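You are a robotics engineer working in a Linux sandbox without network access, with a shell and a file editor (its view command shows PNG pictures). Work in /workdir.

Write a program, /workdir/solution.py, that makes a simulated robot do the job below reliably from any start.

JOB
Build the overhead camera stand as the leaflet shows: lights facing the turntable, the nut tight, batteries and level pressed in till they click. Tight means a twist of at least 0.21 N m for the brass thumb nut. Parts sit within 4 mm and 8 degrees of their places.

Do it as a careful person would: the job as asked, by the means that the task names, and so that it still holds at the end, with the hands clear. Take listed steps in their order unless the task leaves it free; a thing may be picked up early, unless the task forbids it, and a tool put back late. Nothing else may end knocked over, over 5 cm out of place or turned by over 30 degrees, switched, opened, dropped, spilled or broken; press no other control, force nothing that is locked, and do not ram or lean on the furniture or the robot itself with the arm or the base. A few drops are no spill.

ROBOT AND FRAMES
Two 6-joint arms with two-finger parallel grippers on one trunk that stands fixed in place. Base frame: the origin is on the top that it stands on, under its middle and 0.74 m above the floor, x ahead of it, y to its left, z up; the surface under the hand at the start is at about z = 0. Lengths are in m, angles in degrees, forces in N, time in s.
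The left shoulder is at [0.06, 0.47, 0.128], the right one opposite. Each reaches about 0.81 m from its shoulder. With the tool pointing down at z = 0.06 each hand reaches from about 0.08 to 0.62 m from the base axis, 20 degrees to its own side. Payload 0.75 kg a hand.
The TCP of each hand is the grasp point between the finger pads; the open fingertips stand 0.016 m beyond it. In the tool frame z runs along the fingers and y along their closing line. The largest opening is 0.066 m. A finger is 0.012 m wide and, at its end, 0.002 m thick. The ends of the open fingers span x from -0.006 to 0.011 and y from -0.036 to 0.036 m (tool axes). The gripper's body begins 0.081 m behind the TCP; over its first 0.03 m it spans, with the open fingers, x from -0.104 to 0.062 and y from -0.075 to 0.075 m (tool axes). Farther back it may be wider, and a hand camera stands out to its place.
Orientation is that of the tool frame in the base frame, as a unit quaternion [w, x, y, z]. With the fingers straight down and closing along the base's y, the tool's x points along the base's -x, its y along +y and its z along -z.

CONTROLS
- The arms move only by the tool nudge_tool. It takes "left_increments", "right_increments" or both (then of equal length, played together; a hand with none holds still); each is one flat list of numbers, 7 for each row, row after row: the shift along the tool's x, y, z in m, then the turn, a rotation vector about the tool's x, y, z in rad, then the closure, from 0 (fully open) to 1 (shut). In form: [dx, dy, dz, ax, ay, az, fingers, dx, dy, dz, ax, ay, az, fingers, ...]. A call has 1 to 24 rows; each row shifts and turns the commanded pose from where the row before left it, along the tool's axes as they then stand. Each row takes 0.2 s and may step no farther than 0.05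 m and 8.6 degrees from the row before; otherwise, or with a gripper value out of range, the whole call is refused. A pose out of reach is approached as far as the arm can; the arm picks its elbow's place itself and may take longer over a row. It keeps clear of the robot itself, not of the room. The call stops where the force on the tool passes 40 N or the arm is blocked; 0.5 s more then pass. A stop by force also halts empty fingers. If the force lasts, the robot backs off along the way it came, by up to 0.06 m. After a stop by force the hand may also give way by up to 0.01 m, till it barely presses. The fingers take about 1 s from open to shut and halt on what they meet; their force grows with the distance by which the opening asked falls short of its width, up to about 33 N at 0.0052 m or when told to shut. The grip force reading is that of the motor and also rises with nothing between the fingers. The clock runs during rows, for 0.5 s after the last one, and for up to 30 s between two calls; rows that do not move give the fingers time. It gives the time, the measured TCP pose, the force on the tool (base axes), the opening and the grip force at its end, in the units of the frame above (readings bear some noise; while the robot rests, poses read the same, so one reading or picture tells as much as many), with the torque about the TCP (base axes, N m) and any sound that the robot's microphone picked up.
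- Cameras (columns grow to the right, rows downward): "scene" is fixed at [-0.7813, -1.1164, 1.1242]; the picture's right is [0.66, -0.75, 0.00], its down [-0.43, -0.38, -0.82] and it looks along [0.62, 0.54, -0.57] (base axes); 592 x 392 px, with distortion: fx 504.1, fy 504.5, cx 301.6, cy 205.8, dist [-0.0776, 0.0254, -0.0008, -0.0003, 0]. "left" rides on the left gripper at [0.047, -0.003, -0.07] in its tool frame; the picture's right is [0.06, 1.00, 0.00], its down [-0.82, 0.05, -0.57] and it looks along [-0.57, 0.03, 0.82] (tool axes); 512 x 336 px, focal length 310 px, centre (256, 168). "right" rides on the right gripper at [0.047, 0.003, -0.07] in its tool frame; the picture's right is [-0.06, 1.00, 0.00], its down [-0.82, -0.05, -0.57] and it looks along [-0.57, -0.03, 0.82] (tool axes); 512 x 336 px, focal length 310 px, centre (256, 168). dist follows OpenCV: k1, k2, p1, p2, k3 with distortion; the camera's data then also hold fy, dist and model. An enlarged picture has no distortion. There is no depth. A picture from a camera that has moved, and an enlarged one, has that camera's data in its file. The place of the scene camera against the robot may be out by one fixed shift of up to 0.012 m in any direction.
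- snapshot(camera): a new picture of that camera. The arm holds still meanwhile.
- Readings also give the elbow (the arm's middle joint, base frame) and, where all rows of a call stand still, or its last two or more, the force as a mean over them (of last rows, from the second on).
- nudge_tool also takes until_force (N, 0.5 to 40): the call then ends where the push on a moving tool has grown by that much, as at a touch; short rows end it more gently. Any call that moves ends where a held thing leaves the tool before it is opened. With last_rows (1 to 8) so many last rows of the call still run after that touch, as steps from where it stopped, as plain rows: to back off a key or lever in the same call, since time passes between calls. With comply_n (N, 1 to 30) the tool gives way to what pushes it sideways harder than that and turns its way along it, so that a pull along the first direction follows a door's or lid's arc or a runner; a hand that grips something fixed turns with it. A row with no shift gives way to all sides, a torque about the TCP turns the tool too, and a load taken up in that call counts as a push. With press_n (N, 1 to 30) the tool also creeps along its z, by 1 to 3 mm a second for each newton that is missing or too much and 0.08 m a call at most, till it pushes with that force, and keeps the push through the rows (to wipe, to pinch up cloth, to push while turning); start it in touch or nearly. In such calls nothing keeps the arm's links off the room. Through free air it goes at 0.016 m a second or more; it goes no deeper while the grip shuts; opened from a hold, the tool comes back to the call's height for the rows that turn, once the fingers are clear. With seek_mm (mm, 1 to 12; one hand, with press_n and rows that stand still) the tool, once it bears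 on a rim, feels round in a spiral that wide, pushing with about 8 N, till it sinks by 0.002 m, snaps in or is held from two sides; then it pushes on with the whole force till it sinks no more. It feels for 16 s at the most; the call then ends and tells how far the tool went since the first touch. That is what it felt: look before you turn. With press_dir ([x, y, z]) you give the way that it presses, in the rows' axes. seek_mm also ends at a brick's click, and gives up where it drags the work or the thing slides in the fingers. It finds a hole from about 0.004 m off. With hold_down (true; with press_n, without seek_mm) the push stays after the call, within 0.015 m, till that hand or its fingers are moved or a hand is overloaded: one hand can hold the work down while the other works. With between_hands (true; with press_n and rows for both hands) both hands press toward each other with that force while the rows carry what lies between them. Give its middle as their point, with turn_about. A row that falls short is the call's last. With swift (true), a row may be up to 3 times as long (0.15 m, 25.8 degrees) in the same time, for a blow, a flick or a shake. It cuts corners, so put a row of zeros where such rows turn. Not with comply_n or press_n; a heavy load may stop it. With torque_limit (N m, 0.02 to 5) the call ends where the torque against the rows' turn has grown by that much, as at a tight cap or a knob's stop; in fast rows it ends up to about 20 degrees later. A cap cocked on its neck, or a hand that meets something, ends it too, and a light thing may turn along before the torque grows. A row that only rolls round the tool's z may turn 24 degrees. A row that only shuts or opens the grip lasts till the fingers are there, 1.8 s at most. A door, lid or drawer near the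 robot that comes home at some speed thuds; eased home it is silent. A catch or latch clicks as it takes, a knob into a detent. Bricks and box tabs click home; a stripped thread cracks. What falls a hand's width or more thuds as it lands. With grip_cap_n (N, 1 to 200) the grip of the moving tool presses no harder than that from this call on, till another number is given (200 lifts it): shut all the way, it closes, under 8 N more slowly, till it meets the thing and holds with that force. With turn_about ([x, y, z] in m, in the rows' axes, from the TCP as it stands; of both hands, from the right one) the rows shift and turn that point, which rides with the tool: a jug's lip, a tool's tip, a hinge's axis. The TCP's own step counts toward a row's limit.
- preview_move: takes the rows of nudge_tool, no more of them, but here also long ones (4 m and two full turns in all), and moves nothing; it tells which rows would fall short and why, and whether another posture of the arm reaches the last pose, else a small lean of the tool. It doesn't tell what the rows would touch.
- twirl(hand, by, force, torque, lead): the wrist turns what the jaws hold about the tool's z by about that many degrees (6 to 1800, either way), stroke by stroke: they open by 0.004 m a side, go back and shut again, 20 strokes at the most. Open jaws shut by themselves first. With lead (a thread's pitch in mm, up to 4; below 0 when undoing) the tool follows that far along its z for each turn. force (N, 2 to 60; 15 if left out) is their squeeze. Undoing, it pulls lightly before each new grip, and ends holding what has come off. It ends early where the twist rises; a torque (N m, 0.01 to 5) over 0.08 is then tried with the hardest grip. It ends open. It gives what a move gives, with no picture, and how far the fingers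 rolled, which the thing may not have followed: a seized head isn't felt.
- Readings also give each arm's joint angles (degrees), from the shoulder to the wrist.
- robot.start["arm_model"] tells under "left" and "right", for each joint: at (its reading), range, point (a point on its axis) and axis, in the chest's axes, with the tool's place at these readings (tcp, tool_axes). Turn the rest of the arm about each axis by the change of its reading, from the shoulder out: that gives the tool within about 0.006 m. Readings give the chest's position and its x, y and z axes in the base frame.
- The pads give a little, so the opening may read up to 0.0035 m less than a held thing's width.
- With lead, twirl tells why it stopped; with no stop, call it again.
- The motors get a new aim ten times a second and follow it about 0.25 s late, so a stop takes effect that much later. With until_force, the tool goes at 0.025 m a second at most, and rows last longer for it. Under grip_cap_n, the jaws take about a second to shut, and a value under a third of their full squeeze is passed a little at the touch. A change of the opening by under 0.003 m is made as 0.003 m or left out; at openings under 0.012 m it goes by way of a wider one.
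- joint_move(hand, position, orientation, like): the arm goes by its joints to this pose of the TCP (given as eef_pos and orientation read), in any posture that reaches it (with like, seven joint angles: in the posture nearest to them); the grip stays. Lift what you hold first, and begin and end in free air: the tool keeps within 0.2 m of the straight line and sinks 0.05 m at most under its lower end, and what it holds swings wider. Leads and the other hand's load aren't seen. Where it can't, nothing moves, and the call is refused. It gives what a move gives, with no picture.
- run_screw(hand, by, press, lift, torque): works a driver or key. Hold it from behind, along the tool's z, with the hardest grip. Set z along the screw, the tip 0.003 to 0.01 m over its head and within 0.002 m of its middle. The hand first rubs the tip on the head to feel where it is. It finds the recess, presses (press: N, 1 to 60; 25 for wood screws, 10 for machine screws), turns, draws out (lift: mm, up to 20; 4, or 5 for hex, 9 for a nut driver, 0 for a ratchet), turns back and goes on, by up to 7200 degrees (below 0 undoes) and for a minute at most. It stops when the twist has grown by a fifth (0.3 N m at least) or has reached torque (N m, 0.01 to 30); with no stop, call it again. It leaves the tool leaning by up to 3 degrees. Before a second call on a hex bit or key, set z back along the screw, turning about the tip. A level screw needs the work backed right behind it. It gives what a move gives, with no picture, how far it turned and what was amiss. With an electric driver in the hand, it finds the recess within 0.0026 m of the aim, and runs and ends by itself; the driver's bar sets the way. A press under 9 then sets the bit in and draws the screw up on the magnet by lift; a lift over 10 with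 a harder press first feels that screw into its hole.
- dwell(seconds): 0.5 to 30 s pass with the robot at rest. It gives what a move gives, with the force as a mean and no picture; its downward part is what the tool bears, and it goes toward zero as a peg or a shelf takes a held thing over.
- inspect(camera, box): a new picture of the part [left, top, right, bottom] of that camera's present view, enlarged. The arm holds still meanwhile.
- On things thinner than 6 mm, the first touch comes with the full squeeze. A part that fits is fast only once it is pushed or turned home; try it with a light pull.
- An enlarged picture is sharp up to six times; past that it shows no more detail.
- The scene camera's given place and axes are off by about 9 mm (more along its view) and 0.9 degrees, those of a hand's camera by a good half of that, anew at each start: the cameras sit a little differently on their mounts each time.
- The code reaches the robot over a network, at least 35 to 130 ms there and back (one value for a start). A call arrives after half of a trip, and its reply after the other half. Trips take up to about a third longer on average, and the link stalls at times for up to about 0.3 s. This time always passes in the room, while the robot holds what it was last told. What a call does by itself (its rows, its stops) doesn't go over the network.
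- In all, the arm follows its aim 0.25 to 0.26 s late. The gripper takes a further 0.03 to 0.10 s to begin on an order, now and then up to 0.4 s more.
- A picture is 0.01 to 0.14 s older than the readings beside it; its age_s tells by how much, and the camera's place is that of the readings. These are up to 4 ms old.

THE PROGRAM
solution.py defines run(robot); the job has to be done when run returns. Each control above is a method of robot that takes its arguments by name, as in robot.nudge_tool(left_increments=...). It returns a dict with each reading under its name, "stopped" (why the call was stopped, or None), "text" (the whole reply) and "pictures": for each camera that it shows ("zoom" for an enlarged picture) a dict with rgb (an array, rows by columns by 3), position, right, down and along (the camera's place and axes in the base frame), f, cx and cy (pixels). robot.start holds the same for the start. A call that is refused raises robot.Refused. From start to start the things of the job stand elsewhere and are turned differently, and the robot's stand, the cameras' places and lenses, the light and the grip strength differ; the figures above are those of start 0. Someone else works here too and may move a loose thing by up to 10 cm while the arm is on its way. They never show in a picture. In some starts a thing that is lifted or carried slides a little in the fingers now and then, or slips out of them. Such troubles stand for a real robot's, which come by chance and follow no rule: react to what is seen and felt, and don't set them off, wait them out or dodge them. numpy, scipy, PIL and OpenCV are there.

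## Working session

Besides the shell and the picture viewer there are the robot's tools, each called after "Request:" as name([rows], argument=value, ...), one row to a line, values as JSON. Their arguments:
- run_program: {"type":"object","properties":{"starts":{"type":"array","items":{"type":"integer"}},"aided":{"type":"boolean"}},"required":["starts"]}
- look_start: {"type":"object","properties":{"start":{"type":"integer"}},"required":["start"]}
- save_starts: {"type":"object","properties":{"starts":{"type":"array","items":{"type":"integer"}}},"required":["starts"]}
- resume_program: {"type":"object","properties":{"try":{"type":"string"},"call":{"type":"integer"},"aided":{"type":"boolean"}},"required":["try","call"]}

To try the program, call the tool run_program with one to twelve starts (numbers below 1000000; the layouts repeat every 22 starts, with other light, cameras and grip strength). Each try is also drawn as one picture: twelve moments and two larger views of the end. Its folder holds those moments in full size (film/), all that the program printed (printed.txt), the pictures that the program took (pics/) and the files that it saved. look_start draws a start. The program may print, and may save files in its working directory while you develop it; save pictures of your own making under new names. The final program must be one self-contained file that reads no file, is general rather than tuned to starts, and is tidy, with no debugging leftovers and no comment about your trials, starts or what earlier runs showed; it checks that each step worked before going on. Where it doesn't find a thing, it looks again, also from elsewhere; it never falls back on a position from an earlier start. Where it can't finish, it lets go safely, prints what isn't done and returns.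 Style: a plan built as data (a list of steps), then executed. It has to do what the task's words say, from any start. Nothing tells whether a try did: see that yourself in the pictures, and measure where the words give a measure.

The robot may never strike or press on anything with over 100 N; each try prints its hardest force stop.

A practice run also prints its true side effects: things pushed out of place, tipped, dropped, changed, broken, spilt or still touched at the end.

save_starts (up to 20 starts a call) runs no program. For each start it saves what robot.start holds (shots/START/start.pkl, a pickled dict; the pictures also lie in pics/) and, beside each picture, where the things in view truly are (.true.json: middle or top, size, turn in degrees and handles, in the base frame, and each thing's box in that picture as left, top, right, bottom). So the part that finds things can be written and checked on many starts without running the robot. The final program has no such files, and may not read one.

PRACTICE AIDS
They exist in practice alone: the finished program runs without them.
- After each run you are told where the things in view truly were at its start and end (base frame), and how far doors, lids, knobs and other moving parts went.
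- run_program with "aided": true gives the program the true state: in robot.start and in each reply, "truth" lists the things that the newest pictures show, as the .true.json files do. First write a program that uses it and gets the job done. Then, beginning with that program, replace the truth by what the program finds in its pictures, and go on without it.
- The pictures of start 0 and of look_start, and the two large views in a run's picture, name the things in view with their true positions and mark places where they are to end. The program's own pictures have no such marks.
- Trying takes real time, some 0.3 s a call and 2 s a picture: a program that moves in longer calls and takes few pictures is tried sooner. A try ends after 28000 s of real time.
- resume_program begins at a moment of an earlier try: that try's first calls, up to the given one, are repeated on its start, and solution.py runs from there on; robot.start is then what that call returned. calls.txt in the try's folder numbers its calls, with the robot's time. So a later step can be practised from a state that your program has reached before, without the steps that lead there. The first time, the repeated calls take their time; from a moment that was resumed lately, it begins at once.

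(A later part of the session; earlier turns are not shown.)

```bash
cd /workdir; cat src/j_survey.py src/g_cell.py
```

```text
# ---------------------------------------------------------------- calibration of the arms on the stand's base


def fit_mount(arm, pictures):
    """Finds where the camera sits on the hand from the outlines of the open fingers."""
    mount, sightings = Frame(arm.mount, spread((6, 6, 9, 0.7, 0.7, 0.7))), []
    for picture in map(copy, pictures):
        picture.eye = mount
        sightings += [Sighting(picture, shape, Frame(frame.pose)) for shape, frame in picture.bodies[:2]]
    search(mount, sightings, 700)
    refine(sightings)
    arm.mount = mount.pose
    return mount.cov


def calibration_postures(cell, arm, target, count=7):
    """High postures that look at the target and differ as much as they can."""
    around, height, distance, roll = np.random.default_rng(0).uniform([0, 43, 330, 0], [360, 88, 560, 360], (4000, 4)).T
    hands = (shift(*target) @ turn("z", around) @ turn("y", -90 - height) @ shift(z=-distance)
             @ turn("z", roll) @ turn("x", -12) @ inverse(arm.mount))
    joints, points = arm.kinematics.solve(hands), carry(hands, np.vstack([LOWEST_POINTS, PAD]))
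    joints = joints[(arm.leeway(joints) > 10) & (np.abs(joints[:, 3]) < 60) & (points[..., 2].min(1) > 320)
                    & (points[..., 0].min(1) > 80) & (points[..., 0].max(1) < 540)]
    joints = joints[cell.room(arm, joints, WIDEST, cell.obstacles(arm, alone=True), enough=45) > 44]
    scaled = joints * [1, 1, 1, 0.7, 1, 0.25]
    chosen = [np.argmin(np.linalg.norm((joints - arm.joints()) * JOINT_WEIGHTS, axis=1))]
    while len(chosen) < count:
        chosen.append(np.argmax(np.linalg.norm(scaled[:, None] - scaled[chosen], axis=-1).min(1)))
    return sorted(joints[chosen], key=lambda posture: abs(posture[5] - arm.joints()[5]))


def guess_base(cell, picture):
    """Poses of the base, either way round, that cover its colour in a picture."""
    view = Evidence(cell, picture, cell.things)
    spot = next(spots(cell, BASE, [view], PLATE_TOP), cell.base.middle())
    poses = shift(*spot[:2]) @ turn("z", np.arange(0, 180, 30))
    pose = Silhouette([cell.base], [view]).climb(poses, BASE.shape.middle, (50, 50, 0, 0, 0, 16))[0]
    return [Frame(pose @ turn("z", flip), spread((10, 10, 22, 3, 3, 5))) for flip in (0, 180)]


def sight_base(picture, guesses):
    """Fits each guess at the base to a picture. Gives the best one, or None if the picture bears out none."""
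    picture.eye.parent.anchor(picture.eye.parent.pose)
    supports = []
    for guess in guesses:
        sightings = [Sighting(picture, shape, frame, frame is guess) for shape, frame in picture.bodies + [(BASE.shape, guess)]]
        search(guess, sightings, 900)
        refine(sightings)
        supports.append(support_of(guess, sightings)[0])
    return guesses[np.argmax(supports)] if max(supports) > 0.66 else None


def calibrate(cell, mount_doubts):
    """Finds the joints' offsets, the cameras' mounts and the base's pose that explain views of the base best."""
    base, mounts = cell.base, [arm.mount for arm in cell.arms]
    mount_weights = [np.linalg.inv(np.linalg.cholesky(cov + spread([0.3] * 3 + [0.2] * 3))) for cov in mount_doubts]
    values, fixes = np.zeros(28), []

    def unpack(values):
        return values[:12].reshape(2, 6), values[12:24].reshape(2, 6), shift(*values[24:27]) @ turn("z", values[27])

    def misfit(values):
        offsets, slips, pose = unpack(values)
        errors = [offsets.ravel() / 2.5, values[26:27], *map(np.dot, mount_weights, slips)]
        for k, motors, seen, weight in fixes:
            eye = cell.arms[k].kinematics.forward(motors + offsets[k]) @ mounts[k] @ motion(slips[k])
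            errors.append(weight @ step_of(inverse(eye @ seen) @ pose))
        return np.concatenate(errors)

    for k, arm in enumerate(cell.arms):
        found = 0
        for posture in calibration_postures(cell, arm, base.middle()):
            cell.travel(arm, posture)
            picture = cell.shoot(arm, base.middle(), 430 if found else 680)
            eye, doubt = picture.eye.world(), np.repeat([12, 2.5], 3) / (1 + 0.6 * min(found, 2))
            guesses = [Frame(base.pose, spread(doubt, inverse(base.pose) @ eye))] if fixes else []
            fix = sight_base(picture, guesses + ([] if found else guess_base(cell, picture)))
            if not fix:
                continue
            if not fixes:
                values[24:] = *fix.pose[:2, 3], 0, heading(fix.pose)
            cov = fix.cov + spread([0.4] * 3 + [0.07] * 3, inverse(fix.pose) @ eye)
            fixes.append((k, arm.motors, inverse(eye) @ fix.pose, np.linalg.inv(np.linalg.cholesky(cov))))
            found, values = found + 1, least_squares(misfit, values, loss="soft_l1").x
            offsets, slips, base.pose = unpack(values)
            for each, offset, mount, slip in zip(cell.arms, offsets, mounts, slips):
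                each.goal = each.goal + offset - each.offsets
                each.offsets, each.mount = offset, mount @ motion(slip)
                each.frame.anchor(each.kinematics.forward(each.joints()), HAND_DOUBT)
        if found < 3:
            raise Failure(f"the {arm.hand} camera doesn't make out the base")
        cell.travel(arm, PARKED)
    base.lie_at(base.pose, (1, 1, 0.2, 0.05, 0.05, 0.3))


# ---------------------------------------------------------------- the first look round

LOOKOUT = np.array([0.0, -15, 75, 0, 85, 168])
UNEXPLORED = Kind("unexplored space", [], Shape(box(600, 2400, (0, 280), at=(560, 0)), spacing=500))
IN_HOLDER = (1, 1, 0.3, 1.5, 1.5, 2)
STOCK = [(RACK, [(kind, shift(0, y, 6)) for kind, y in ((DIFFUSER, -66), (DIFFUSER, -22), (WHITE_CARD, 22), (BLACK_CARD, 66))]),
         (BLOCK, [(kind, shift(x, 0, 6)) for kind, x in ((POST, -55), (COLUMN, 0), (POST, 55))]),
         *((kind, []) for kind in (TURNTABLE, BRACKET, LIGHT, LIGHT, BATTERY, BATTERY, CAMERA, NUT, LEVEL))]


def look_round(cell, arm, waists):
    """Pictures from high over the table, one for each angle of the waist."""
    pictures = []
    arm.move([LOOKOUT + [30, 0, 0, 0, 0, -168], LOOKOUT + [30, 0, 0, 0, 0, 0]])
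    for waist in waists:
        arm.move([LOOKOUT + [waist, 0, 0, 0, 0, 0]])
        arm.learn(0.4)
        pictures.append(cell.shoot(arm))
    arm.move([LOOKOUT + [30, 0, 0, 0, 0, 0], LOOKOUT + [30, 0, 0, 0, 0, -168], PARKED])
    return pictures


def balance(cell, arm, pictures):
    """Learns the table's colour, as an arm's camera shows it, from the most common colour in front of the robot."""
    points, tones = np.c_[grid(range(0, 450, 8), range(-500, 500, 8)), np.zeros(57 * 125)], []
    for evidence in (Evidence(cell, picture) for picture in pictures):
        pixels, shown = evidence.at(points)
        tones += list(evidence.tones[pixels][shown])
    tones = np.array(tones)
    middle = np.median(tones, 0)
    for width in (0.15, 0.07, 0.04):
        middle = np.median(tones[np.linalg.norm((tones - middle)[:, 1:], axis=1) < width], 0)
    arm.table_tone = arm.table_tone + middle


def find_table(cell, pictures):
    """Finds how far the table's colour reaches round the robot."""
    cell.set_table(-400, 1000, -1100, 1100)
    points, votes = table_points(cell, 10, 0), -0.02
    for evidence in (Evidence(cell, picture) for picture in pictures):
        pixels, shown = evidence.at(points)
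        votes = votes + shown * np.where(likelihood(evidence.tones[pixels], [BEIGE]) > 3, 1, -0.5)
    votes, edges = np.clip(votes, -0.5, 1), []
    for profile, places in ((votes[:, 60:160].sum(1), points[:, 0, 0]), (votes[50:90].sum(0), points[0, :, 1])):
        sums = np.cumsum(profile)
        edges += [places[np.argmin(sums[:len(sums) // 2])] + 5, places[np.argmax(sums)] + 5]
    cell.set_table(*edges)


def spot_base(cell, pictures):
    """Where the base's colour shows most in pictures from arms that aren't calibrated yet, or None."""
    return next(spots(cell, BASE, [Evidence(cell, picture) for picture in pictures], PLATE_TOP), None)


def take_stock(cell, pictures):
    """Finds the leaflet and all the parts; what the pictures don't show is searched for afterwards."""
    evidence, unseen = [Evidence(cell, picture) for picture in pictures], []
    for kind, contents in [(LEAFLET, [])] + STOCK:
        thing = Thing(kind, np.eye(4))
        cell.things += [thing] + [Thing(each, pose, spread(IN_HOLDER), thing) for each, pose in contents]
        if locate_upright(cell, thing, evidence, LYING if kind is BATTERY else np.eye(4)):
            for each, member in product(evidence, cell.family(thing)):
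                each.explain(member)
        else:
            thing.lie_at(shift(z=-FAR))
            unseen.append(thing)
    for thing in unseen:
        find(cell, thing, cell.base.middle(), 450, evidence)
        for each, member in product(evidence, cell.family(thing)):
            each.explain(member)


def survey(cell):
    """Calibrates both arms and finds the table and all that is on it."""
    for arm in cell.arms:
        arm.move([arm.motors + [0, -14, 0, 0, 0, 0]])
        arm.reset_aim(PARKED)
    pictures, mount_doubts = [], []
    for arm in cell.arms:
        own = look_round(cell, arm, (30, 3, 57, 84, 110))
        mount_doubts.append(fit_mount(arm, own[:3]))
        for picture in own:
            picture.eye.anchor(arm.mount, None, picture.eye.parent)
        balance(cell, arm, own)
        pictures += own
    find_table(cell, pictures)
    spot = spot_base(cell, pictures)
    if spot is None:
        spot = spot_base(cell, [picture for arm in cell.arms for picture in look_round(cell, arm, (44, 70, 97))])
    if spot is None:
        raise Failure("the stand's base is nowhere to be seen")
    cell.base, cell.things = Thing(BASE, shift(*spot[:2])), [Thing(UNEXPLORED, np.eye(4))]
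    calibrate(cell, mount_doubts)
    cell.base.built, cell.things = True, [cell.base]
    for picture in pictures:
        arm, hand = picture.arm, picture.eye.parent
        hand.anchor(arm.kinematics.forward(arm.kinematics.solve(hand.expected) + arm.offsets), HAND_DOUBT)
        picture.eye.anchor(arm.mount, None, hand)
    find_table(cell, pictures)
    take_stock(cell, pictures)
# ---------------------------------------------------------------- the work place: what stands where, ways and views

MARGIN, OWN_MARGIN, ELBOW_ROOM = 22.0, 30.0, 100.0
STAND_OFF, LIFT, FAR = 50.0, 45.0, 2000.0
JOINT_WEIGHTS = np.array([1, 1, 1, 0.7, 0.7, 0.5])
LOOSE = (2.5, 2.5, 0.3, 0.3, 0.3, 2.0)
SEATED = (0.7, 0.7, 0.6, 2.5, 2.5, 2.0)
IN_HAND = (2.5, 0.4, 2.5, 1.0, 4.0, 1.0)


class Thing(Frame):
    """Something on the table, in a hand or on another thing; built tells that it is in its final place.

    As long as it is known which end was up, that end stays up.
    """

    def __init__(self, kind, pose, doubt=None, parent=None):
        super().__init__(pose, doubt, parent)
        self.kind, self.shape, self.name, self.built = kind, kind.shape, kind.name, False
        self.twins = kind.twins[lean(kind.twins) < 90]

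    def middle(self):
        return carry(self.world(), self.shape.middle)

    def turn_over(self, twin):
        """Describes the same thing by one of its twin poses."""
        back = adjoint(inverse(twin))
        self.anchor(self.pose @ twin, back @ self.doubt @ back.T, self.parent)

    def lie_at(self, pose, doubt=LOOSE):
        """Puts it on the table, doubted along the table's axes."""
        self.anchor(pose, spread(doubt, inverse(pose) @ shift(*carry(pose, self.shape.middle))))


class Cell:
    def __init__(self, robot):
        self.robot = robot
        self.arms = [Arm(robot, "left"), Arm(robot, "right")]
        self.arms[0].peer, self.arms[1].peer = self.arms[::-1]
        self.things, self.base, self.shunned, self.lost = [], None, [], {}
        self.feet = {arm: (FOOT, shift(*arm.kinematics.shoulder[:2])) for arm in self.arms}
        self.set_table(-2000, 2000, -2000, 2000)

    def set_table(self, *edges):
        """Gives the table's edges, back, front, right and left. Beyond the last three there may be walls."""
        self.table = x0, x1, y0, y1 = edges
        front, right, left = x1 + 30, min(y0 - 35, -590), max(y1 + 35, 590)
        blocks = [(x0, x1, y0, y1, -100, 0), (front, front + 100, right, left, -100, 1200),
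                  (-600, front, right - 100, right, -100, 1200), (-600, front, left, left + 100, -100, 1200)]
        shapes = [Shape(taper((*sides, low), (*sides, high)), spacing=500) for *sides, low, high in blocks]
        self.fixtures = [(shape, np.eye(4)) for shape in shapes + [MAST]]

    def family(self, thing):
        """A thing and all that it carries."""
        return [thing] + [each for each in self.things if thing in each.lineage()[1:]]

    def lose(self, thing):
        """Notes that a thing has to be searched for; so have the parts on it, if it may have fallen over."""
        places = {each: each.middle() for each in (self.family(thing) if thing.kind.tumbles else [thing])}
        self.lost.update(places)
        for each in places:
            each.built = each is self.base
            each.lie_at(shift(z=-FAR))

    def free_arms(self):
        return [arm for arm in self.arms if not arm.held]

    def lift_for(self, thing):
        """How far a thing has to be raised to come clear of what it sits in."""
        lifts, family = np.arange(LIFT, 100, 15), self.family(thing)
        others = [(each.shape, each.world()) for each in self.things if each not in family]
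        room = room_between([(thing.kind.cloud, shift(z=lifts) @ thing.world())], others, np.full(len(lifts), 6.0))
        return lifts[np.argmax(room)]

    def aversion(self, hands):
        """A cost for hand poses that have been tried in vain."""
        return sum((np.abs(hands - pose) @ [1, 1, 1, 0.02] < 0.45).all(-1) for pose in self.shunned)

    def holder(self, thing):
        return next((arm for arm in self.arms if arm.held is thing), None)

    def obstacles(self, arm, without=(), alone=False):
        """(shape, pose) for all that an arm has to keep clear of; alone leaves out the other arm."""
        found = self.fixtures + [self.feet[arm.peer]]
        found += [(thing.shape, thing.world()) for thing in self.things if thing is not arm.held and thing not in without]
        return found + ([] if alone else arm.peer.space([None]))

    def room(self, arm, joints, gap, obstacles, load=None, enough=MARGIN):
        """The clearance in each of the postures; load is a held thing. The arm's own foot is given a wider berth."""
        hand, fingers, links = arm.clouds(joints, gap, load)
        room = room_between(hand + fingers + links, obstacles, np.full(len(joints), float(enough)))
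        room = room_between(hand, [self.feet[arm]], room + OWN_MARGIN) - OWN_MARGIN
        return room_between(hand + fingers, [self.feet[arm], (TOP_ARM, links[-1][1])], 2.5 * room) / 2.5

    def way(self, arm, goal, slope=1.0):
        """The corners of a free way through joint space, or None. From its ends on it gains room by slope for a degree."""
        start, obstacles, rng = arm.joints(), self.obstacles(arm), np.random.default_rng(0)
        ends = np.array([start, goal])
        poses = arm.kinematics.forward(ends)
        nodes = [ends, np.c_[ends[:, :1], np.tile(PARKED[1:5], (2, 1)), ends[:, 5:]]]
        nodes += [arm.kinematics.solve(shift(z=up) @ poses @ shift(z=-back))
                  for up, back in ((30, 0), (0, 40), (70, 0), (40, 60), (130, 0), (100, 100), (200, 40))]
        nodes = np.concatenate(nodes)
        mixed = np.einsum("nk,nkj->nj", rng.dirichlet([1, 1, 1], 90), nodes[rng.integers(len(nodes), size=(90, 3))])
        nodes = np.concatenate([nodes, mixed + rng.normal(0, 12, mixed.shape) - [0, 8, 0, 0, 0, 0]])
        room = self.room(arm, nodes, arm.gap, obstacles, arm.held)
        nodes = nodes[(np.arange(len(nodes)) < 2) | (arm.leeway(nodes) > 0) & (room > min(room[:2].min(), 12))]
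        length = np.linalg.norm((nodes[:, None] - nodes) * JOINT_WEIGHTS, axis=-1) + 8
        free = set()
        for _ in range(150):
            total, before = dijkstra(length, indices=0, return_predecessors=True)
            if not np.isfinite(total[1]):
                return None
            route = [1]
            while route[0]:
                route.insert(0, before[route[0]])
            for a, b in zip(route, route[1:]):
                if (a, b) not in free:
                    line = np.linspace(nodes[a], nodes[b], int(length[a, b] / 2))
                    from_ends = np.linalg.norm((line[:, None] - ends) * JOINT_WEIGHTS, axis=-1)
                    need = np.minimum(room[:2] + slope * from_ends, MARGIN).min(1) - 2
                    if np.any(self.room(arm, line, arm.gap, obstacles, arm.held) < need):
                        length[a, b] = length[b, a] = np.inf
                        break
                    free.add((a, b))
            else:
                return nodes[route[1:]]
        return None

    def travel(self, arm, goal):
        """Takes an arm to a posture, first sending the other one home if it is in the way."""
        other = arm.peer
        clouds = sum(arm.clouds(goal[None], WIDEST, arm.held), [])
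        crowded = room_between(clouds, other.space([None]), np.array([ELBOW_ROOM]))[0] < ELBOW_ROOM
        way = None if crowded and not other.held else self.way(arm, goal)
        if way is None and not other.held and np.abs(other.joints() - PARKED).max() > 5:
            self.travel_alone(other, PARKED)
        self.travel_alone(arm, goal, way)

    def travel_alone(self, arm, goal, way=None):
        for slope in (1.0, 0.25):
            way = self.way(arm, goal, slope) if way is None else way
        if way is None:
            raise Trouble(f"no free way for the {arm.hand} arm")
        arm.frame.pose = arm.kinematics.forward(arm.joints())
        arm.move(way)
        if arm.adrift:
            arm.reset_aim(goal)
        arm.learn(0.4)

    def shoot(self, arm, target=None, field=None):
        """A picture from a hand; with a target, enlarged to show about field across."""
        eye = Frame(arm.mount, parent=arm.frame)
        bodies = arm.bodies()[:2] + arm.peer.bodies()
        whole, size = arm.whole, arm.whole.size
        if target is not None:
            ahead = carry(inverse(eye.world()), target)
            half = size / 2 * np.clip(field * whole.f / max(ahead[2], 1) / size[0], 1 / 6, 1)
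            if half[0] < 0.4 * size[0]:
                middle = np.clip(whole.project(ahead), half, size - half)
                window = np.round(np.r_[middle - half, middle + half]).astype(int).tolist()
                return Picture(self.robot.inspect(camera=arm.hand, box=window)["pictures"]["zoom"], arm, eye, bodies)
        return Picture(self.robot.snapshot(camera=arm.hand)["pictures"][arm.hand], arm, eye, bodies)

    def sightings(self, pictures, wanted):
        """All that the pictures may show; the wanted things, and fingers that hold one of them, are fitted."""
        hands = [thing.parent for thing in wanted if self.holder(thing)]
        found = [Sighting(picture, shape, frame, frame.parent in hands)
                 for picture in pictures for shape, frame in picture.bodies]
        found += [Sighting(picture, shape, Frame(pose), False)
                  for picture in pictures for shape, pose in self.fixtures[1:]]
        return found + [Sighting(picture, thing.shape, thing, thing in wanted)
                        for picture in pictures for thing in self.things]

    def see(self, pictures, wanted, unsure=()):
        """Fits things and hands to pictures; held and unsure things are searched for within their doubt."""
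        sightings = self.sightings(pictures, wanted)
        held = [thing for thing in wanted if self.holder(thing)]
        steady = [thing for thing in wanted if thing not in held]
        eyes = [(picture.eye.parent, [s for s in sightings if s.picture is picture]) for picture in pictures]
        by_steady = [(picture.eye.parent, self.sightings([picture], steady)) for picture in pictures]
        in_hand = [(thing, some) for hand, some in eyes for thing in held if thing.parent is hand]
        things = [(thing, sightings) for thing in dict.fromkeys([*unsure, *held])]
        fit(sightings, [[], in_hand + eyes + things, by_steady + things if held else things + eyes])
        return sightings

    def near(self, point, distance):
        return [thing for thing in self.things
                if thing.shape.box_distance(carry(inverse(thing.world()), point)) < distance]

    def viewpoints(self, arm, points, before=(), course=(), heights=(25, 40, 55), distances=(190, 260, 350)):
        """(worth, arm, posture) for the best views of the points, from elsewhere than the pictures before.

        They leave the other arm room for the postures of its course.
        """
        target = points.mean(0)
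        around, height, distance = grid(np.arange(0, 360, 15), heights, distances).T
        eyes = shift(*target) @ turn("z", around) @ turn("y", -90 - height) @ shift(z=-distance)
        aslant = np.ones(len(eyes))
        for picture in before:
            aslant *= np.linalg.norm(np.cross(eyes[:, :3, 2], unit(target - picture.eye.world()[:3, 3])), axis=1)
        cameras = eyes[:, None] @ turn("z", np.arange(0, 360, 30)) @ turn("x", -14)
        joints = arm.kinematics.solve(cameras @ inverse(arm.mount))
        effort = np.linalg.norm((joints - arm.joints()) * JOINT_WEIGHTS, axis=-1)
        effort[arm.leeway(joints) < 6] = np.inf
        eye, roll = np.repeat(np.arange(len(eyes)), 3), np.argsort(effort, 1)[:, :3].ravel()
        eye, roll = (index[np.isfinite(effort[eye, roll])] for index in (eye, roll))
        obstacles = self.obstacles(arm)
        roomy = self.room(arm, joints[eye, roll], WIDEST, obstacles + arm.peer.space(course), enough=30) > 29
        eye, roll = eye[roomy], roll[roomy]
        if not len(eye):
            return []
        rays = eyes[eye, None, :3, 3] - points
        starts = points + 2.5 * unit(rays)
        hidden = np.zeros(len(eye) * len(points), bool)
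        for shape, pose in obstacles[1:]:
            back = inverse(pose)
            hidden |= shape.blocks(carry(back, starts.reshape(-1, 3)), rays.reshape(-1, 3) @ back[:3, :3].T)
        shown = 1 - hidden.reshape(len(eye), -1).mean(1)
        worth = shown / max(shown.max(), 0.01) * aslant[eye] - effort[eye, roll] / 900 - distance[eye] / 2500
        return [(worth[k], arm, joints[eye[k], roll[k]]) for k in np.argsort(-worth)[[0, 1, 3, 6, 10, 20][:len(eye) // 4]]]

    def observe(self, arms, points, before=(), field=200, **limits):
        """A picture of the points from a fresh viewpoint, or None if the arms can get to none."""
        choices = [choice for arm in arms for choice in self.viewpoints(arm, points, before, **limits)]
        for _, arm, joints in sorted(choices, key=lambda choice: -choice[0]):
            if arm.gap < WIDEST - 3:
                arm.set_jaws(WIDEST)
            way = self.way(arm, joints)
            if way is not None:
                self.travel_alone(arm, joints, way)
                return self.shoot(arm, points.mean(0), field)
        return None
```

```bash
cd /workdir; cat tools/harness.py tools/truthcell.py tools/lg.sh tools/core.py; cat solution.py
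```

```text
"""dev harness: logging robot, picture sheets, checkpoints"""
import sys,time,os,gzip,traceback,resource; sys.path.insert(0,'/workdir/tools')
import core
from truthcell import *
LOG=open('log.txt','w')
def log(*a): print(*a,file=LOG,flush=True)
class Spy:
    def __init__(s,robot,calls=0): s.robot=robot; s.start=robot.start; s.n=calls; s.last=robot.start; s.truths=[robot.start.get('truth') or []]; s.t=robot.start['t']
    def __getattr__(s,name):
        f=getattr(s.robot,name)
        if not callable(f) or name=='Refused': return f
        def call(**k):
            r=f(**k); s.n+=1
            if r.get('truth'): s.truths.append(r['truth'])
            if 't' in r and 'left_eef_pos' in r:
                s.last=r; s.t=r['t']
                extra=[l for l in r['text'].split('\n') if not any(l.startswith(p) for p in('t:','left_','right_','chest'))]
                if r['stopped'] or any(w in r['text'] for w in('sound','short','heard','commanded')): log('   !',s.n,name,r['stopped'],'|'.join(extra)[:400])
            return r
        return call
_see=core.Cell.see; COUNT=[0]; SAVE=[True]
def see(self,pictures,wanted,fresh=()):
    with gzip.open(f'see{COUNT[0]+1:03d}.pkl.gz','wb',1) as f: P(f).dump((self,pictures,wanted,fresh))
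    t=time.time(); before={th:th.pose.copy() for th in wanted}; S=_see(self,pictures,wanted,fresh); COUNT[0]+=1
    txt=' '.join('%s %.2f/%d d%s'%(th.name.split()[-1],*support_of(th,S),np.round(step_of(inverse(before[th])@th.pose),1).tolist()) for th in wanted if support_of(th,S)[1]>30)
    log('   see',COUNT[0],'%.1fs'%(time.time()-t),txt,'eyes',[np.round(step_of(inverse(p.eye.parent.expected)@p.eye.parent.pose),1).tolist() for p in pictures])
    if SAVE[0]: sheet([(255*(p.rgb/255.)**.6).astype(np.uint8) for p in pictures]+[overlay(p,S,1) for p in pictures],f'./see{COUNT[0]:03d}.jpg',len(pictures))
    return S
core.Cell.see=see
_settle=core.Arm.settle
def settle(self,start,pose,tip,*a):
    n=self.robot.n; r=_settle(self,start,pose,tip,*a)
    log('   settle',self.hand,self.robot.n-n,'calls miss',carry(self.frame.pose,tip)-carry(pose,tip),'ang %.2f'%gap_between(self.frame.pose,pose)[1],'bias',self.bias,'fric',self.friction); return r
core.Arm.settle=settle
def traced(cls,name):
    f=getattr(cls,name)
    def g(self,*a):
        r=f(self,*a); R=self.arm.robot.last
        log('  ',name,'call',self.arm.robot.n,'off',self.offset().round(1),'F',R[self.arm.hand+'_wrist_force'],'gap %.1f'%self.arm.gap); return r
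    setattr(cls,name,g)
_press=core.Arm.press
def press(self,tip):
    f=self.follow; s=self.frame.pose
    def follow(*a,**k):
        r=f(*a,**k); log('      push',(carry(self.frame.pose,tip)-carry(s,tip)).round(1),self.force,'gap %.1f'%self.gap); return r
    self.follow=follow
    try: r=_press(self,tip)
    finally: del self.follow
    log('   pressed',self.clicks); return r
core.Arm.press=press
for n in 'look line_up wiggle enter lower release'.split(): traced(core.Fitting,n)
_take=core.take
def take(cell,m,th):
    log('  take',th.name,m.arm.hand,'to',m.to,'tilt %.0f'%(180-lean(th.world()@m.grip)),'pad',carry(m.grip,PAD).round(0),'call',cell.robot.n); _take(cell,m,th); log('  took gap',m.arm.gap)
core.take=take
_ri=core.Arm.run_in
def run_in(self,start,end,*a):
    r=_ri(self,start,end,*a); log('      run',(carry(self.frame.pose,PAD)-carry(end,PAD)).round(1)); return r
core.Arm.run_in=run_in
def checkpoint(spy,name,state):
    with open(f'cp_{name}.pkl','wb') as f: P(f).dump(state)
    log('== checkpoint',name,'call',spy.n,'t',spy.t)
_stroke=core.stroke
def stroke(arm,axis,length,earlier):
    f=arm.follow; rows=[]
    def follow(*a,**k):
        r=f(*a,**k); rows.append('%.2f'%(arm.torque+np.cross((arm.frame.pose-axis)[:3,3]/1000,arm.force))[2]); return r
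    arm.follow=follow
    try: r=_stroke(arm,axis,length,earlier)
    finally: del arm.follow
    log('  stroke',arm.hand,length,'tilt %.0f'%(180-lean(arm.frame.pose)),'z %.1f'%axis[2,3],'->',r[0],'peak %.2f'%r[1],'gap %.1f'%arm.gap,' '.join(rows)); return r
core.stroke=stroke

def true_of(cell,th):
    """distance to the nearest true thing of that name in the newest truth"""
    for T in cell.robot.truths[::-1][:3]:
        c=[t for t in T if t['name']==th.name]
        if c:
            t=min(c,key=lambda t:np.linalg.norm(np.array(t['centre'])*1000-th.middle()))
            return 'true %s tilt %s yaw %s'%((np.array(t['centre'])*1000-th.middle()).round(1),t.get('tilt'),t.get('yaw'))
    return 'no truth'
def true_state(job):
    '''true offsets of built parts from their nominal places on the true base'''
    Ts=job.cell.robot.truths[::-1]; b=next((t for T in Ts for t in T if t['name']=='stand base'),None)
    if not b: return ''
    B=shift(b['centre'][0]*1000,b['centre'][1]*1000,0)@turn('z',b['yaw']); nom={'base':B}; out=[]
    for st in PLAN:
        nom[st.title]=nom[st.on]@st.seat
        if st.title not in job.parts: continue
        c=carry(nom[st.title],st.kind.shape.middle)
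        t=next((t for T in Ts[:6] for t in T if t['name']==st.kind.name and np.linalg.norm(np.array(t['centre'])*1000-c)<40),None)
        if t: out.append('%s %s/%d'%(''.join(w[:1] if i==0 and ' ' in st.title else w[:4] for i,w in enumerate(st.title.split())),','.join('%.0f'%v for v in (np.array(t['centre'])*1000-c)@B[:3,:3]),t['tilt']))
    return ' '.join(out)
_co=core.Job.carry_out
def carry_out(self,step):
    checkpoint(self.cell.robot,step.title.replace(' ','_')+'_%d'%self.cell.robot.n,self)
    log('##',step.title,'real %.0f cpu %.0f mem %d'%(time.time()-T0,time.process_time(),resource.getrusage(0).ru_maxrss/1000)); _co(self,step)
    th=self.parts[step.title]; log('  BUILT',step.title,step_of(inverse(th.expected)@th.pose).round(1),true_of(self.cell,th)); log('  TRUE',true_state(self))
core.Job.carry_out=carry_out
_mend=core.mend
def mend(cell,trouble):
    log('  TROUBLE',trouble,'<',' '.join(f.name for f in traceback.extract_tb(trouble.__traceback__) if 'harness' not in f.filename))
    checkpoint(cell.robot,'mend_%d'%cell.robot.n,(JOB[0],trouble.thing if isinstance(trouble,Missing) else None)); _mend(cell,trouble)
core.mend=mend
_find=core.find
def find(cell,th,centre,*a):
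    log('  find',th.name,np.round(centre),'call',cell.robot.n); _find(cell,th,centre,*a)
    log('  FOUND',th.middle().round(),'up',th.pose[2,:3],true_of(cell,th))
core.find=find
_locate=core.locate; LOC=[0]
def locate(cell,th,ev,spot,rests,tumbled=False):
    if tumbled:
        LOC[0]+=1
        with gzip.open(f'loc{LOC[0]:03d}.pkl.gz','wb',1) as f: P(f).dump((cell,th,[e.picture for e in ev],spot,rests,cell.robot.truths[-3:]))
    r=_locate(cell,th,ev,spot,rests,tumbled)
    if tumbled:
        pics=[e.picture for e in ev]; S=cell.sightings(pics,cell.family(th)); log('   locate',LOC[0],th.name,spot.round(),r)
        sheet([(255*(p.rgb/255.)**.6).astype(np.uint8) for p in pics]+[overlay(p,S,1) for p in pics],f'./loc{LOC[0]:03d}.jpg',len(pics))
    return r
core.locate=locate
_ts=core.take_stock
def take_stock(cell,pictures):
    with gzip.open('stock.pkl.gz','wb',1) as f: P(f).dump((cell,pictures))
    log('cal',[a.offsets for a in cell.arms],'table',np.array(cell.table)); _ts(cell,pictures)
    T=merge(cell.robot.truths); cell.robot.truths.append(T); log('stock',' '.join('%s %s'%(t.name.split()[-1],true_of(cell,t).split(' tilt')[0][5:]) for t in cell.things))
core.take_stock=take_stock
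T0=time.time(); JOB=[None]
_ji=core.Job.__init__
def init(self,robot): _ji(self,robot); JOB[0]=self
core.Job.__init__=init
def dev_run(robot):
    try: core.run(Spy(robot))
    except Exception: log(traceback.format_exc()); print(traceback.format_exc()[-600:])
    log('END real %.0f cpu %.0f'%(time.time()-T0,time.process_time()))
def dev_resume(robot,path,calls):
    spy=Spy(robot,calls); job=restore(spy,path); missing=None; mending=isinstance(job,tuple)
    if mending: job,missing=job
    JOB[0]=job
    try:
        if mending: _mend(job.cell,Missing(missing) if missing else Trouble('resumed'))
        job.work()
    except Exception: log(traceback.format_exc()); print(traceback.format_exc()[-600:])
    job.stand_clear(); print([s.title for s in job.undone()]); log('END')

DROPS={}   # kind name -> 'lift' | 'way' (dev only: lets the thing fall to practise the recovery)
def fall(arm,why):
    log('  DEVDROP',arm.held.name,why,arm.held.middle().round())
    arm.set_jaws(min(arm.gap+14,66)); arm.send([arm.aim]*3); arm.set_jaws(0); raise Trouble('dev drop')
_take2=core.take
def take2(cell,m,th):
    _take2(cell,m,th)
    if DROPS.get(th.name)=='lift': del DROPS[th.name]; fall(m.arm,'lift')
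core.take=take2
_ta=core.Cell.travel_alone
def travel_alone(self,arm,goal,way=None):
    if arm.held and DROPS.get(arm.held.name)=='way':
        way=self.way(arm,goal) if way is None else way
        if way is not None:
            del DROPS[arm.held.name]; j=arm.joints(); d=np.abs(way[0]-j).max()
            arm.move([j+(way[0]-j)*min(0.6,25/d)]); fall(arm,'way')
    return _ta(self,arm,goal,way)
core.Cell.travel_alone=travel_alone
_work=core.Job.work
def work_on(self):
    """dev: skips a step that fails, with all that depends on it"""
    for _ in range(5):
        try: return _work(self)
        except Exception as e:
            log('  FAILURE',traceback.format_exc()[-700:] if not isinstance(e,Failure) else e); print('FAILURE',str(e)[:100])
            if not self.undone(): return
            gone={self.undone()[0].title}
            for s in core.PLAN:
                if s.on in gone or (s.title in('camera','level') and 'arm' in gone): gone.add(s.title)
            core.PLAN=[s for s in core.PLAN if s.title not in gone]; log('  SKIP',gone)
            self.cell.lost.clear(); self.cell.shunned=[]; self.stand_clear(); self.cell.lost.clear()
core.Job.work=work_on
"""dev: build a Cell from truth lists"""
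import sys; sys.path.insert(0,'/workdir/tools')
from core import *
KINDS={k.name:k for k in list(globals().values()) if isinstance(k,Kind)}
class FakeRobot:
    def __init__(s,start): s.start=start
def merge(lists):
    T=[]
    for L in lists:
        for t in L:
            if not any(u['name']==t['name'] and np.linalg.norm(np.subtract(u['centre'],t['centre']))<.01 for u in T): T.append(t)
    return T
def saved_truth(k): return merge([json.load(open(f))['things'] for f in glob.glob(f'/workdir/shots/{k}/pics/*.true.json')])
def truth_pose(t):
    kind=KINDS[t['name']]; c=np.array(t['centre'])*1000; R=turn('z',t['yaw']+(180 if kind in(LIGHT,BRACKET) else 0))
    if kind is BATTERY and t['tilt']>45: R=R@LYING
    m=kind.shape.middle.copy()
    if kind is BASE: m[2]=30.5
    return shift(*c)@R@shift(*-m)
def fill(cell,T):
    by=lambda n:[t for t in T if t['name']==n]
    def add(kind,pose,parent=None):
        th=Thing(kind,pose)
        if parent: th.anchor(pose,spread((1,1,.3,1.5,1.5,2)),parent)
        else: th.lie_at(pose)
        cell.things.append(th); return th
    for t in T:
        k=KINDS.get(t['name'])
        if k in(BASE,TURNTABLE,LIGHT,BATTERY,BRACKET,NUT,CAMERA,LEVEL):
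            P=truth_pose(t); P[2,3]=k.resting(np.block([[P[:3,:3],np.zeros((3,1))],[np.zeros(3),1]]))[2,3] if k is not BASE else 0
            th=add(k,P)
            if k is BASE: cell.base=th
    p=[np.array(t['centre'][:2])*1000 for t in by('light post')]; d=p[1]-p[0]
    block=add(BLOCK,shift(*(p[0]+p[1])/2)@turn('z',np.degrees(np.arctan2(d[1],d[0]))))
    for k,x in((POST,-55),(COLUMN,0),(POST,55)): add(k,shift(x,0,6),block)
    b=by('black bounce card')[0]; c=np.array(b['centre'][:2])*1000; d=c-np.array(by('daylight diffuser')[0]['centre'][:2])*1000
    R=turn('z',b['yaw']); R=R if R[:2,1]@d>0 else R@turn('z',180)
    rack=add(RACK,shift(*c)@R@shift(y=-66))
    for k,y in((DIFFUSER,-66),(DIFFUSER,-22),(WHITE_CARD,22),(BLACK_CARD,66)): add(k,shift(0,y,6),rack)

Picture.__getstate__=lambda s:{k:v for k,v in s.__dict__.items() if k not in('smooth','distances')}
Picture.arm=None
SHAPES={'S'+k.name:k.shape for k in KINDS.values()}; SHAPES.update({'K'+k.name:k for k in KINDS.values()})
SHAPES.update(HAND=HAND,LOWER=LOWER_ARM,TOP=TOP_ARM,FOOT=FOOT,MAST=MAST,F1=FINGERS[1],F2=FINGERS[-1]); IDS={id(v):k for k,v in SHAPES.items()}
class P(pickle.Pickler):
    def persistent_id(s,o): return 'robot' if type(o).__name__=='Spy' else IDS.get(id(o))
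def restore(spy,path):
    class U(pickle.Unpickler):
        def persistent_load(s,i): return spy if i=='robot' else SHAPES[i]
    import gzip
    return U((gzip.open if path.endswith('.gz') else open)(path,'rb')).load()
#!/bin/bash
# lg.sh RUN FROMPATTERN [N]: compact log
awk "/$2/{f=1} f" /workdir/runs/$1/log.txt | sed -e 's/, /,/g' -e 's/  */ /g' -e 's/ eyes.*//' -e 's/\[ /[/g' -e 's/ \]/]/g' | awk '/^ run/{printf "%s",substr($0,5); r=1; next} {if(r)printf "\n"; r=0; print}' | grep -v -E "^ (settle|enter|release|line_up)|File|~~|^ +(r=f|self\.|f\.)" | cut -c1-${4:-210} | head -${3:-80}
"""dev: load src modules (a..upto) into one namespace"""
import glob, os, pickle, sys, json
import numpy as np, cv2
from PIL import Image
np.set_printoptions(precision=2,suppress=True,linewidth=200)
for _f in sorted(glob.glob('/workdir/src/[a-z]_*.py')):
    exec(compile(open(_f).read(),_f,'exec'),globals())
def overlay(pic, sightings, scale=2, gamma=0.6, crop=None):
    im=(255*(pic.rgb/255.)**gamma).astype(np.uint8)
    im=cv2.resize(im,None,fx=scale,fy=scale,interpolation=cv2.INTER_CUBIC)
    cols=[(255,0,0),(0,255,0),(0,120,255),(255,255,0),(255,0,255),(0,255,255)]
    k=0
    for s in sightings:
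        if s.picture is not pic or not s.fitted: continue
        t=s.find_trace(sightings)
        for u,v in t.pixel:
            x,y=int((u+.5)*scale),int((v+.5)*scale)
            im[y:y+1,x:x+1]=cols[k%6]
            if scale>=2: im[y:y+2,x:x+2]=cols[k%6]
        k+=1
    return im
def sheet(ims,out,cols=3,labels=None,scale=1.0):
    h=max(i.shape[0] for i in ims); w=max(i.shape[1] for i in ims)
    M=np.zeros((h*((len(ims)+cols-1)//cols),w*cols,3),np.uint8)
    for k,i in enumerate(ims):
        i=np.ascontiguousarray(i).copy()
        if labels: cv2.putText(i,str(labels[k]),(4,16),cv2.FONT_HERSHEY_SIMPLEX,0.5,(255,255,0),1,cv2.LINE_AA)
        M[(k//cols)*h:(k//cols)*h+i.shape[0],(k%cols)*w:(k%cols)*w+i.shape[1]]=i
    if scale!=1: M=cv2.resize(M,None,fx=scale,fy=scale,interpolation=cv2.INTER_AREA)
    Image.fromarray(M).save(out if '/' in out else '/workdir/pics/'+out)
import os; os.environ['OMP_NUM_THREADS']=os.environ['OPENBLAS_NUM_THREADS']='1'
import sys; sys.path.insert(0,'/workdir/tools')
from harness import *
K=int(os.getcwd().split('start')[-1])
def run(robot):
    core.MOST_TROUBLES=6
    A=['turntable','white bounce card','light post','panel light','daylight diffuser','light battery']
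    B=['black bounce card','camera column','camera arm','brass thumb nut','small camera','bubble level']
    if K in (22,24):
        core.PLAN=[PLAN[i] for i in (0,1,3,5,7,9)]; DROPS.update({n:'lift' if K==22 else 'way' for n in A})
    if K in (26,32):
        core.PLAN=[PLAN[i] for i in (2,11,12,13,14,15)]; DROPS.update({n:'lift' if K==26 else 'way' for n in B})
    dev_run(robot)
```

```bash
cd /workdir; for k in 24 32; do echo "=== $k"; tools/lg.sh 029_start$k "." 30 260; done; ls runs/029_start24 runs/029_start24/pics | head -120 | tr '\n' ' '; ls runs/029_start32 runs/029_start32/pics | tr '\n' ' '
```

```text
=== 24
cal [array([0.38, 0.1 , 0.13,-1.77, 1.19, 1.86]),array([1.01, 0.38,-0.28,-1.26,-0.4 , 0.69])] table [-75. 725. -715. 675.]
 find post block [270. -14. 32.] call 67
END real 335 cpu 58
=== 32
END real 88 cpu 7
runs/029_start24: calls.txt film film.png log.txt pics printed.txt solution.py stock.pkl.gz  runs/029_start24/pics: 000_left.json 000_left.png 000_right.json 000_right.png 000_scene.json 000_scene.png 010_left.json 010_left.png 012_left.json 012_left.png 015_left.json 015_left.png 017_left.json 017_left.png 019_left.json 019_left.png 027_right.json 027_right.png 029_right.json 029_right.png 032_right.json 032_right.png 034_right.json 034_right.png 036_right.json 036_right.png 042_left.json 042_left.png 044_zoom.json 044_zoom.png 047_zoom.json 047_zoom.png 049_zoom.json 049_zoom.png 053_zoom.json 053_zoom.png 056_zoom.json 056_zoom.png 060_zoom.json 060_zoom.png 064_right.json 064_right.png 067_zoom.json 067_zoom.png 069_zoom.json 069_zoom.png 073_zoom.json 073_zoom.png 076_zoom.json 076_zoom.png 080_zoom.json 080_zoom.png 084_zoom.json 084_zoom.png 088_right.json 088_right.png 090_right.json 090_right.png 093_right.json 093_right.png 095_left.json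 095_left.png 097_left.json 097_left.png 100_left.json 100_left.png 102_left.json 102_left.png 104_left.json 104_left.png 107_left.json 107_left.png 109_right.json 109_right.png 111_right.json 111_right.png 114_right.json 114_right.png 116_right.json 116_right.png 118_right.json 118_right.png 120_right.json 120_right.png 122_right.json 122_right.png 126_right.json 126_right.png 128_right.json 128_right.png 131_right.json 131_right.png 133_right.json 133_right.png 135_right.json 135_right.png 137_right.json 137_right.png 141_right.json 141_right.png 143_right.json 143_right.png 147_right.json 147_right.png 149_right.json 149_right.png runs/029_start32: calls.txt film film.png log.txt pics printed.txt solution.py  runs/029_start32/pics: 000_left.json 000_left.png 000_right.json 000_right.png 000_scene.json 000_scene.png 009_left.json 009_left.png 011_left.json 011_left.png 014_left.json 014_left.png 016_left.json 016_left.png 018_left.json 018_left.png 026_right.json 026_right.png 028_right.json 028_right.png 031_right.json 031_right.png 033_right.json 033_right.png 035_right.json 035_right.png 041_left.json 041_left.png 043_zoom.json 043_zoom.png 046_zoom.json 046_zoom.png 048_zoom.json 048_zoom.png 050_zoom.json 050_zoom.png 054_zoom.json 054_zoom.png 057_left.json 057_left.png 
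```

```bash
cd /workdir; cat tools/montage.py; p=runs/029_start24/pics; python3 tools/montage.py pics/m.png 3 0.9 $p/000_scene.png $p/010_left.png $p/012_left.png $p/015_left.png $p/017_left.png $p/027_right.png $p/029_right.png $p/032_right.png $p/034_right.png; p=runs/029_start32/pics; python3 tools/montage.py pics/m2.png 3 0.9 $p/000_scene.png $p/009_left.png $p/026_right.png $p/041_left.png $p/043_zoom.png $p/046_zoom.png $p/048_zoom.png $p/050_zoom.png $p/054_zoom.png $p/057_left.png; ls pics/m*.png
```

```text
import sys, numpy as np
from PIL import Image, ImageDraw
def montage(paths, out, cols=3, scale=1.0, labels=None):
    ims=[Image.open(p).convert('RGB') if isinstance(p,str) else Image.fromarray(p) for p in paths]
    w=max(i.width for i in ims); h=max(i.height for i in ims)
    w2,h2=int(w*scale),int(h*scale)
    rows=(len(ims)+cols-1)//cols
    M=Image.new('RGB',(w2*cols,h2*rows))
    for k,i in enumerate(ims):
        j=i.resize((int(i.width*scale),int(i.height*scale)),Image.LANCZOS)
        d=ImageDraw.Draw(j); d.text((3,3),labels[k] if labels else (paths[k][-30:] if isinstance(paths[k],str) else str(k)),fill=(255,255,0))
        M.paste(j,((k%cols)*w2,(k//cols)*h2))
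    M.save(out)
if __name__=='__main__':
    montage(sys.argv[4:],sys.argv[1],int(sys.argv[2]),float(sys.argv[3]))
pics/m.png
pics/m1.png
pics/m2.png
```

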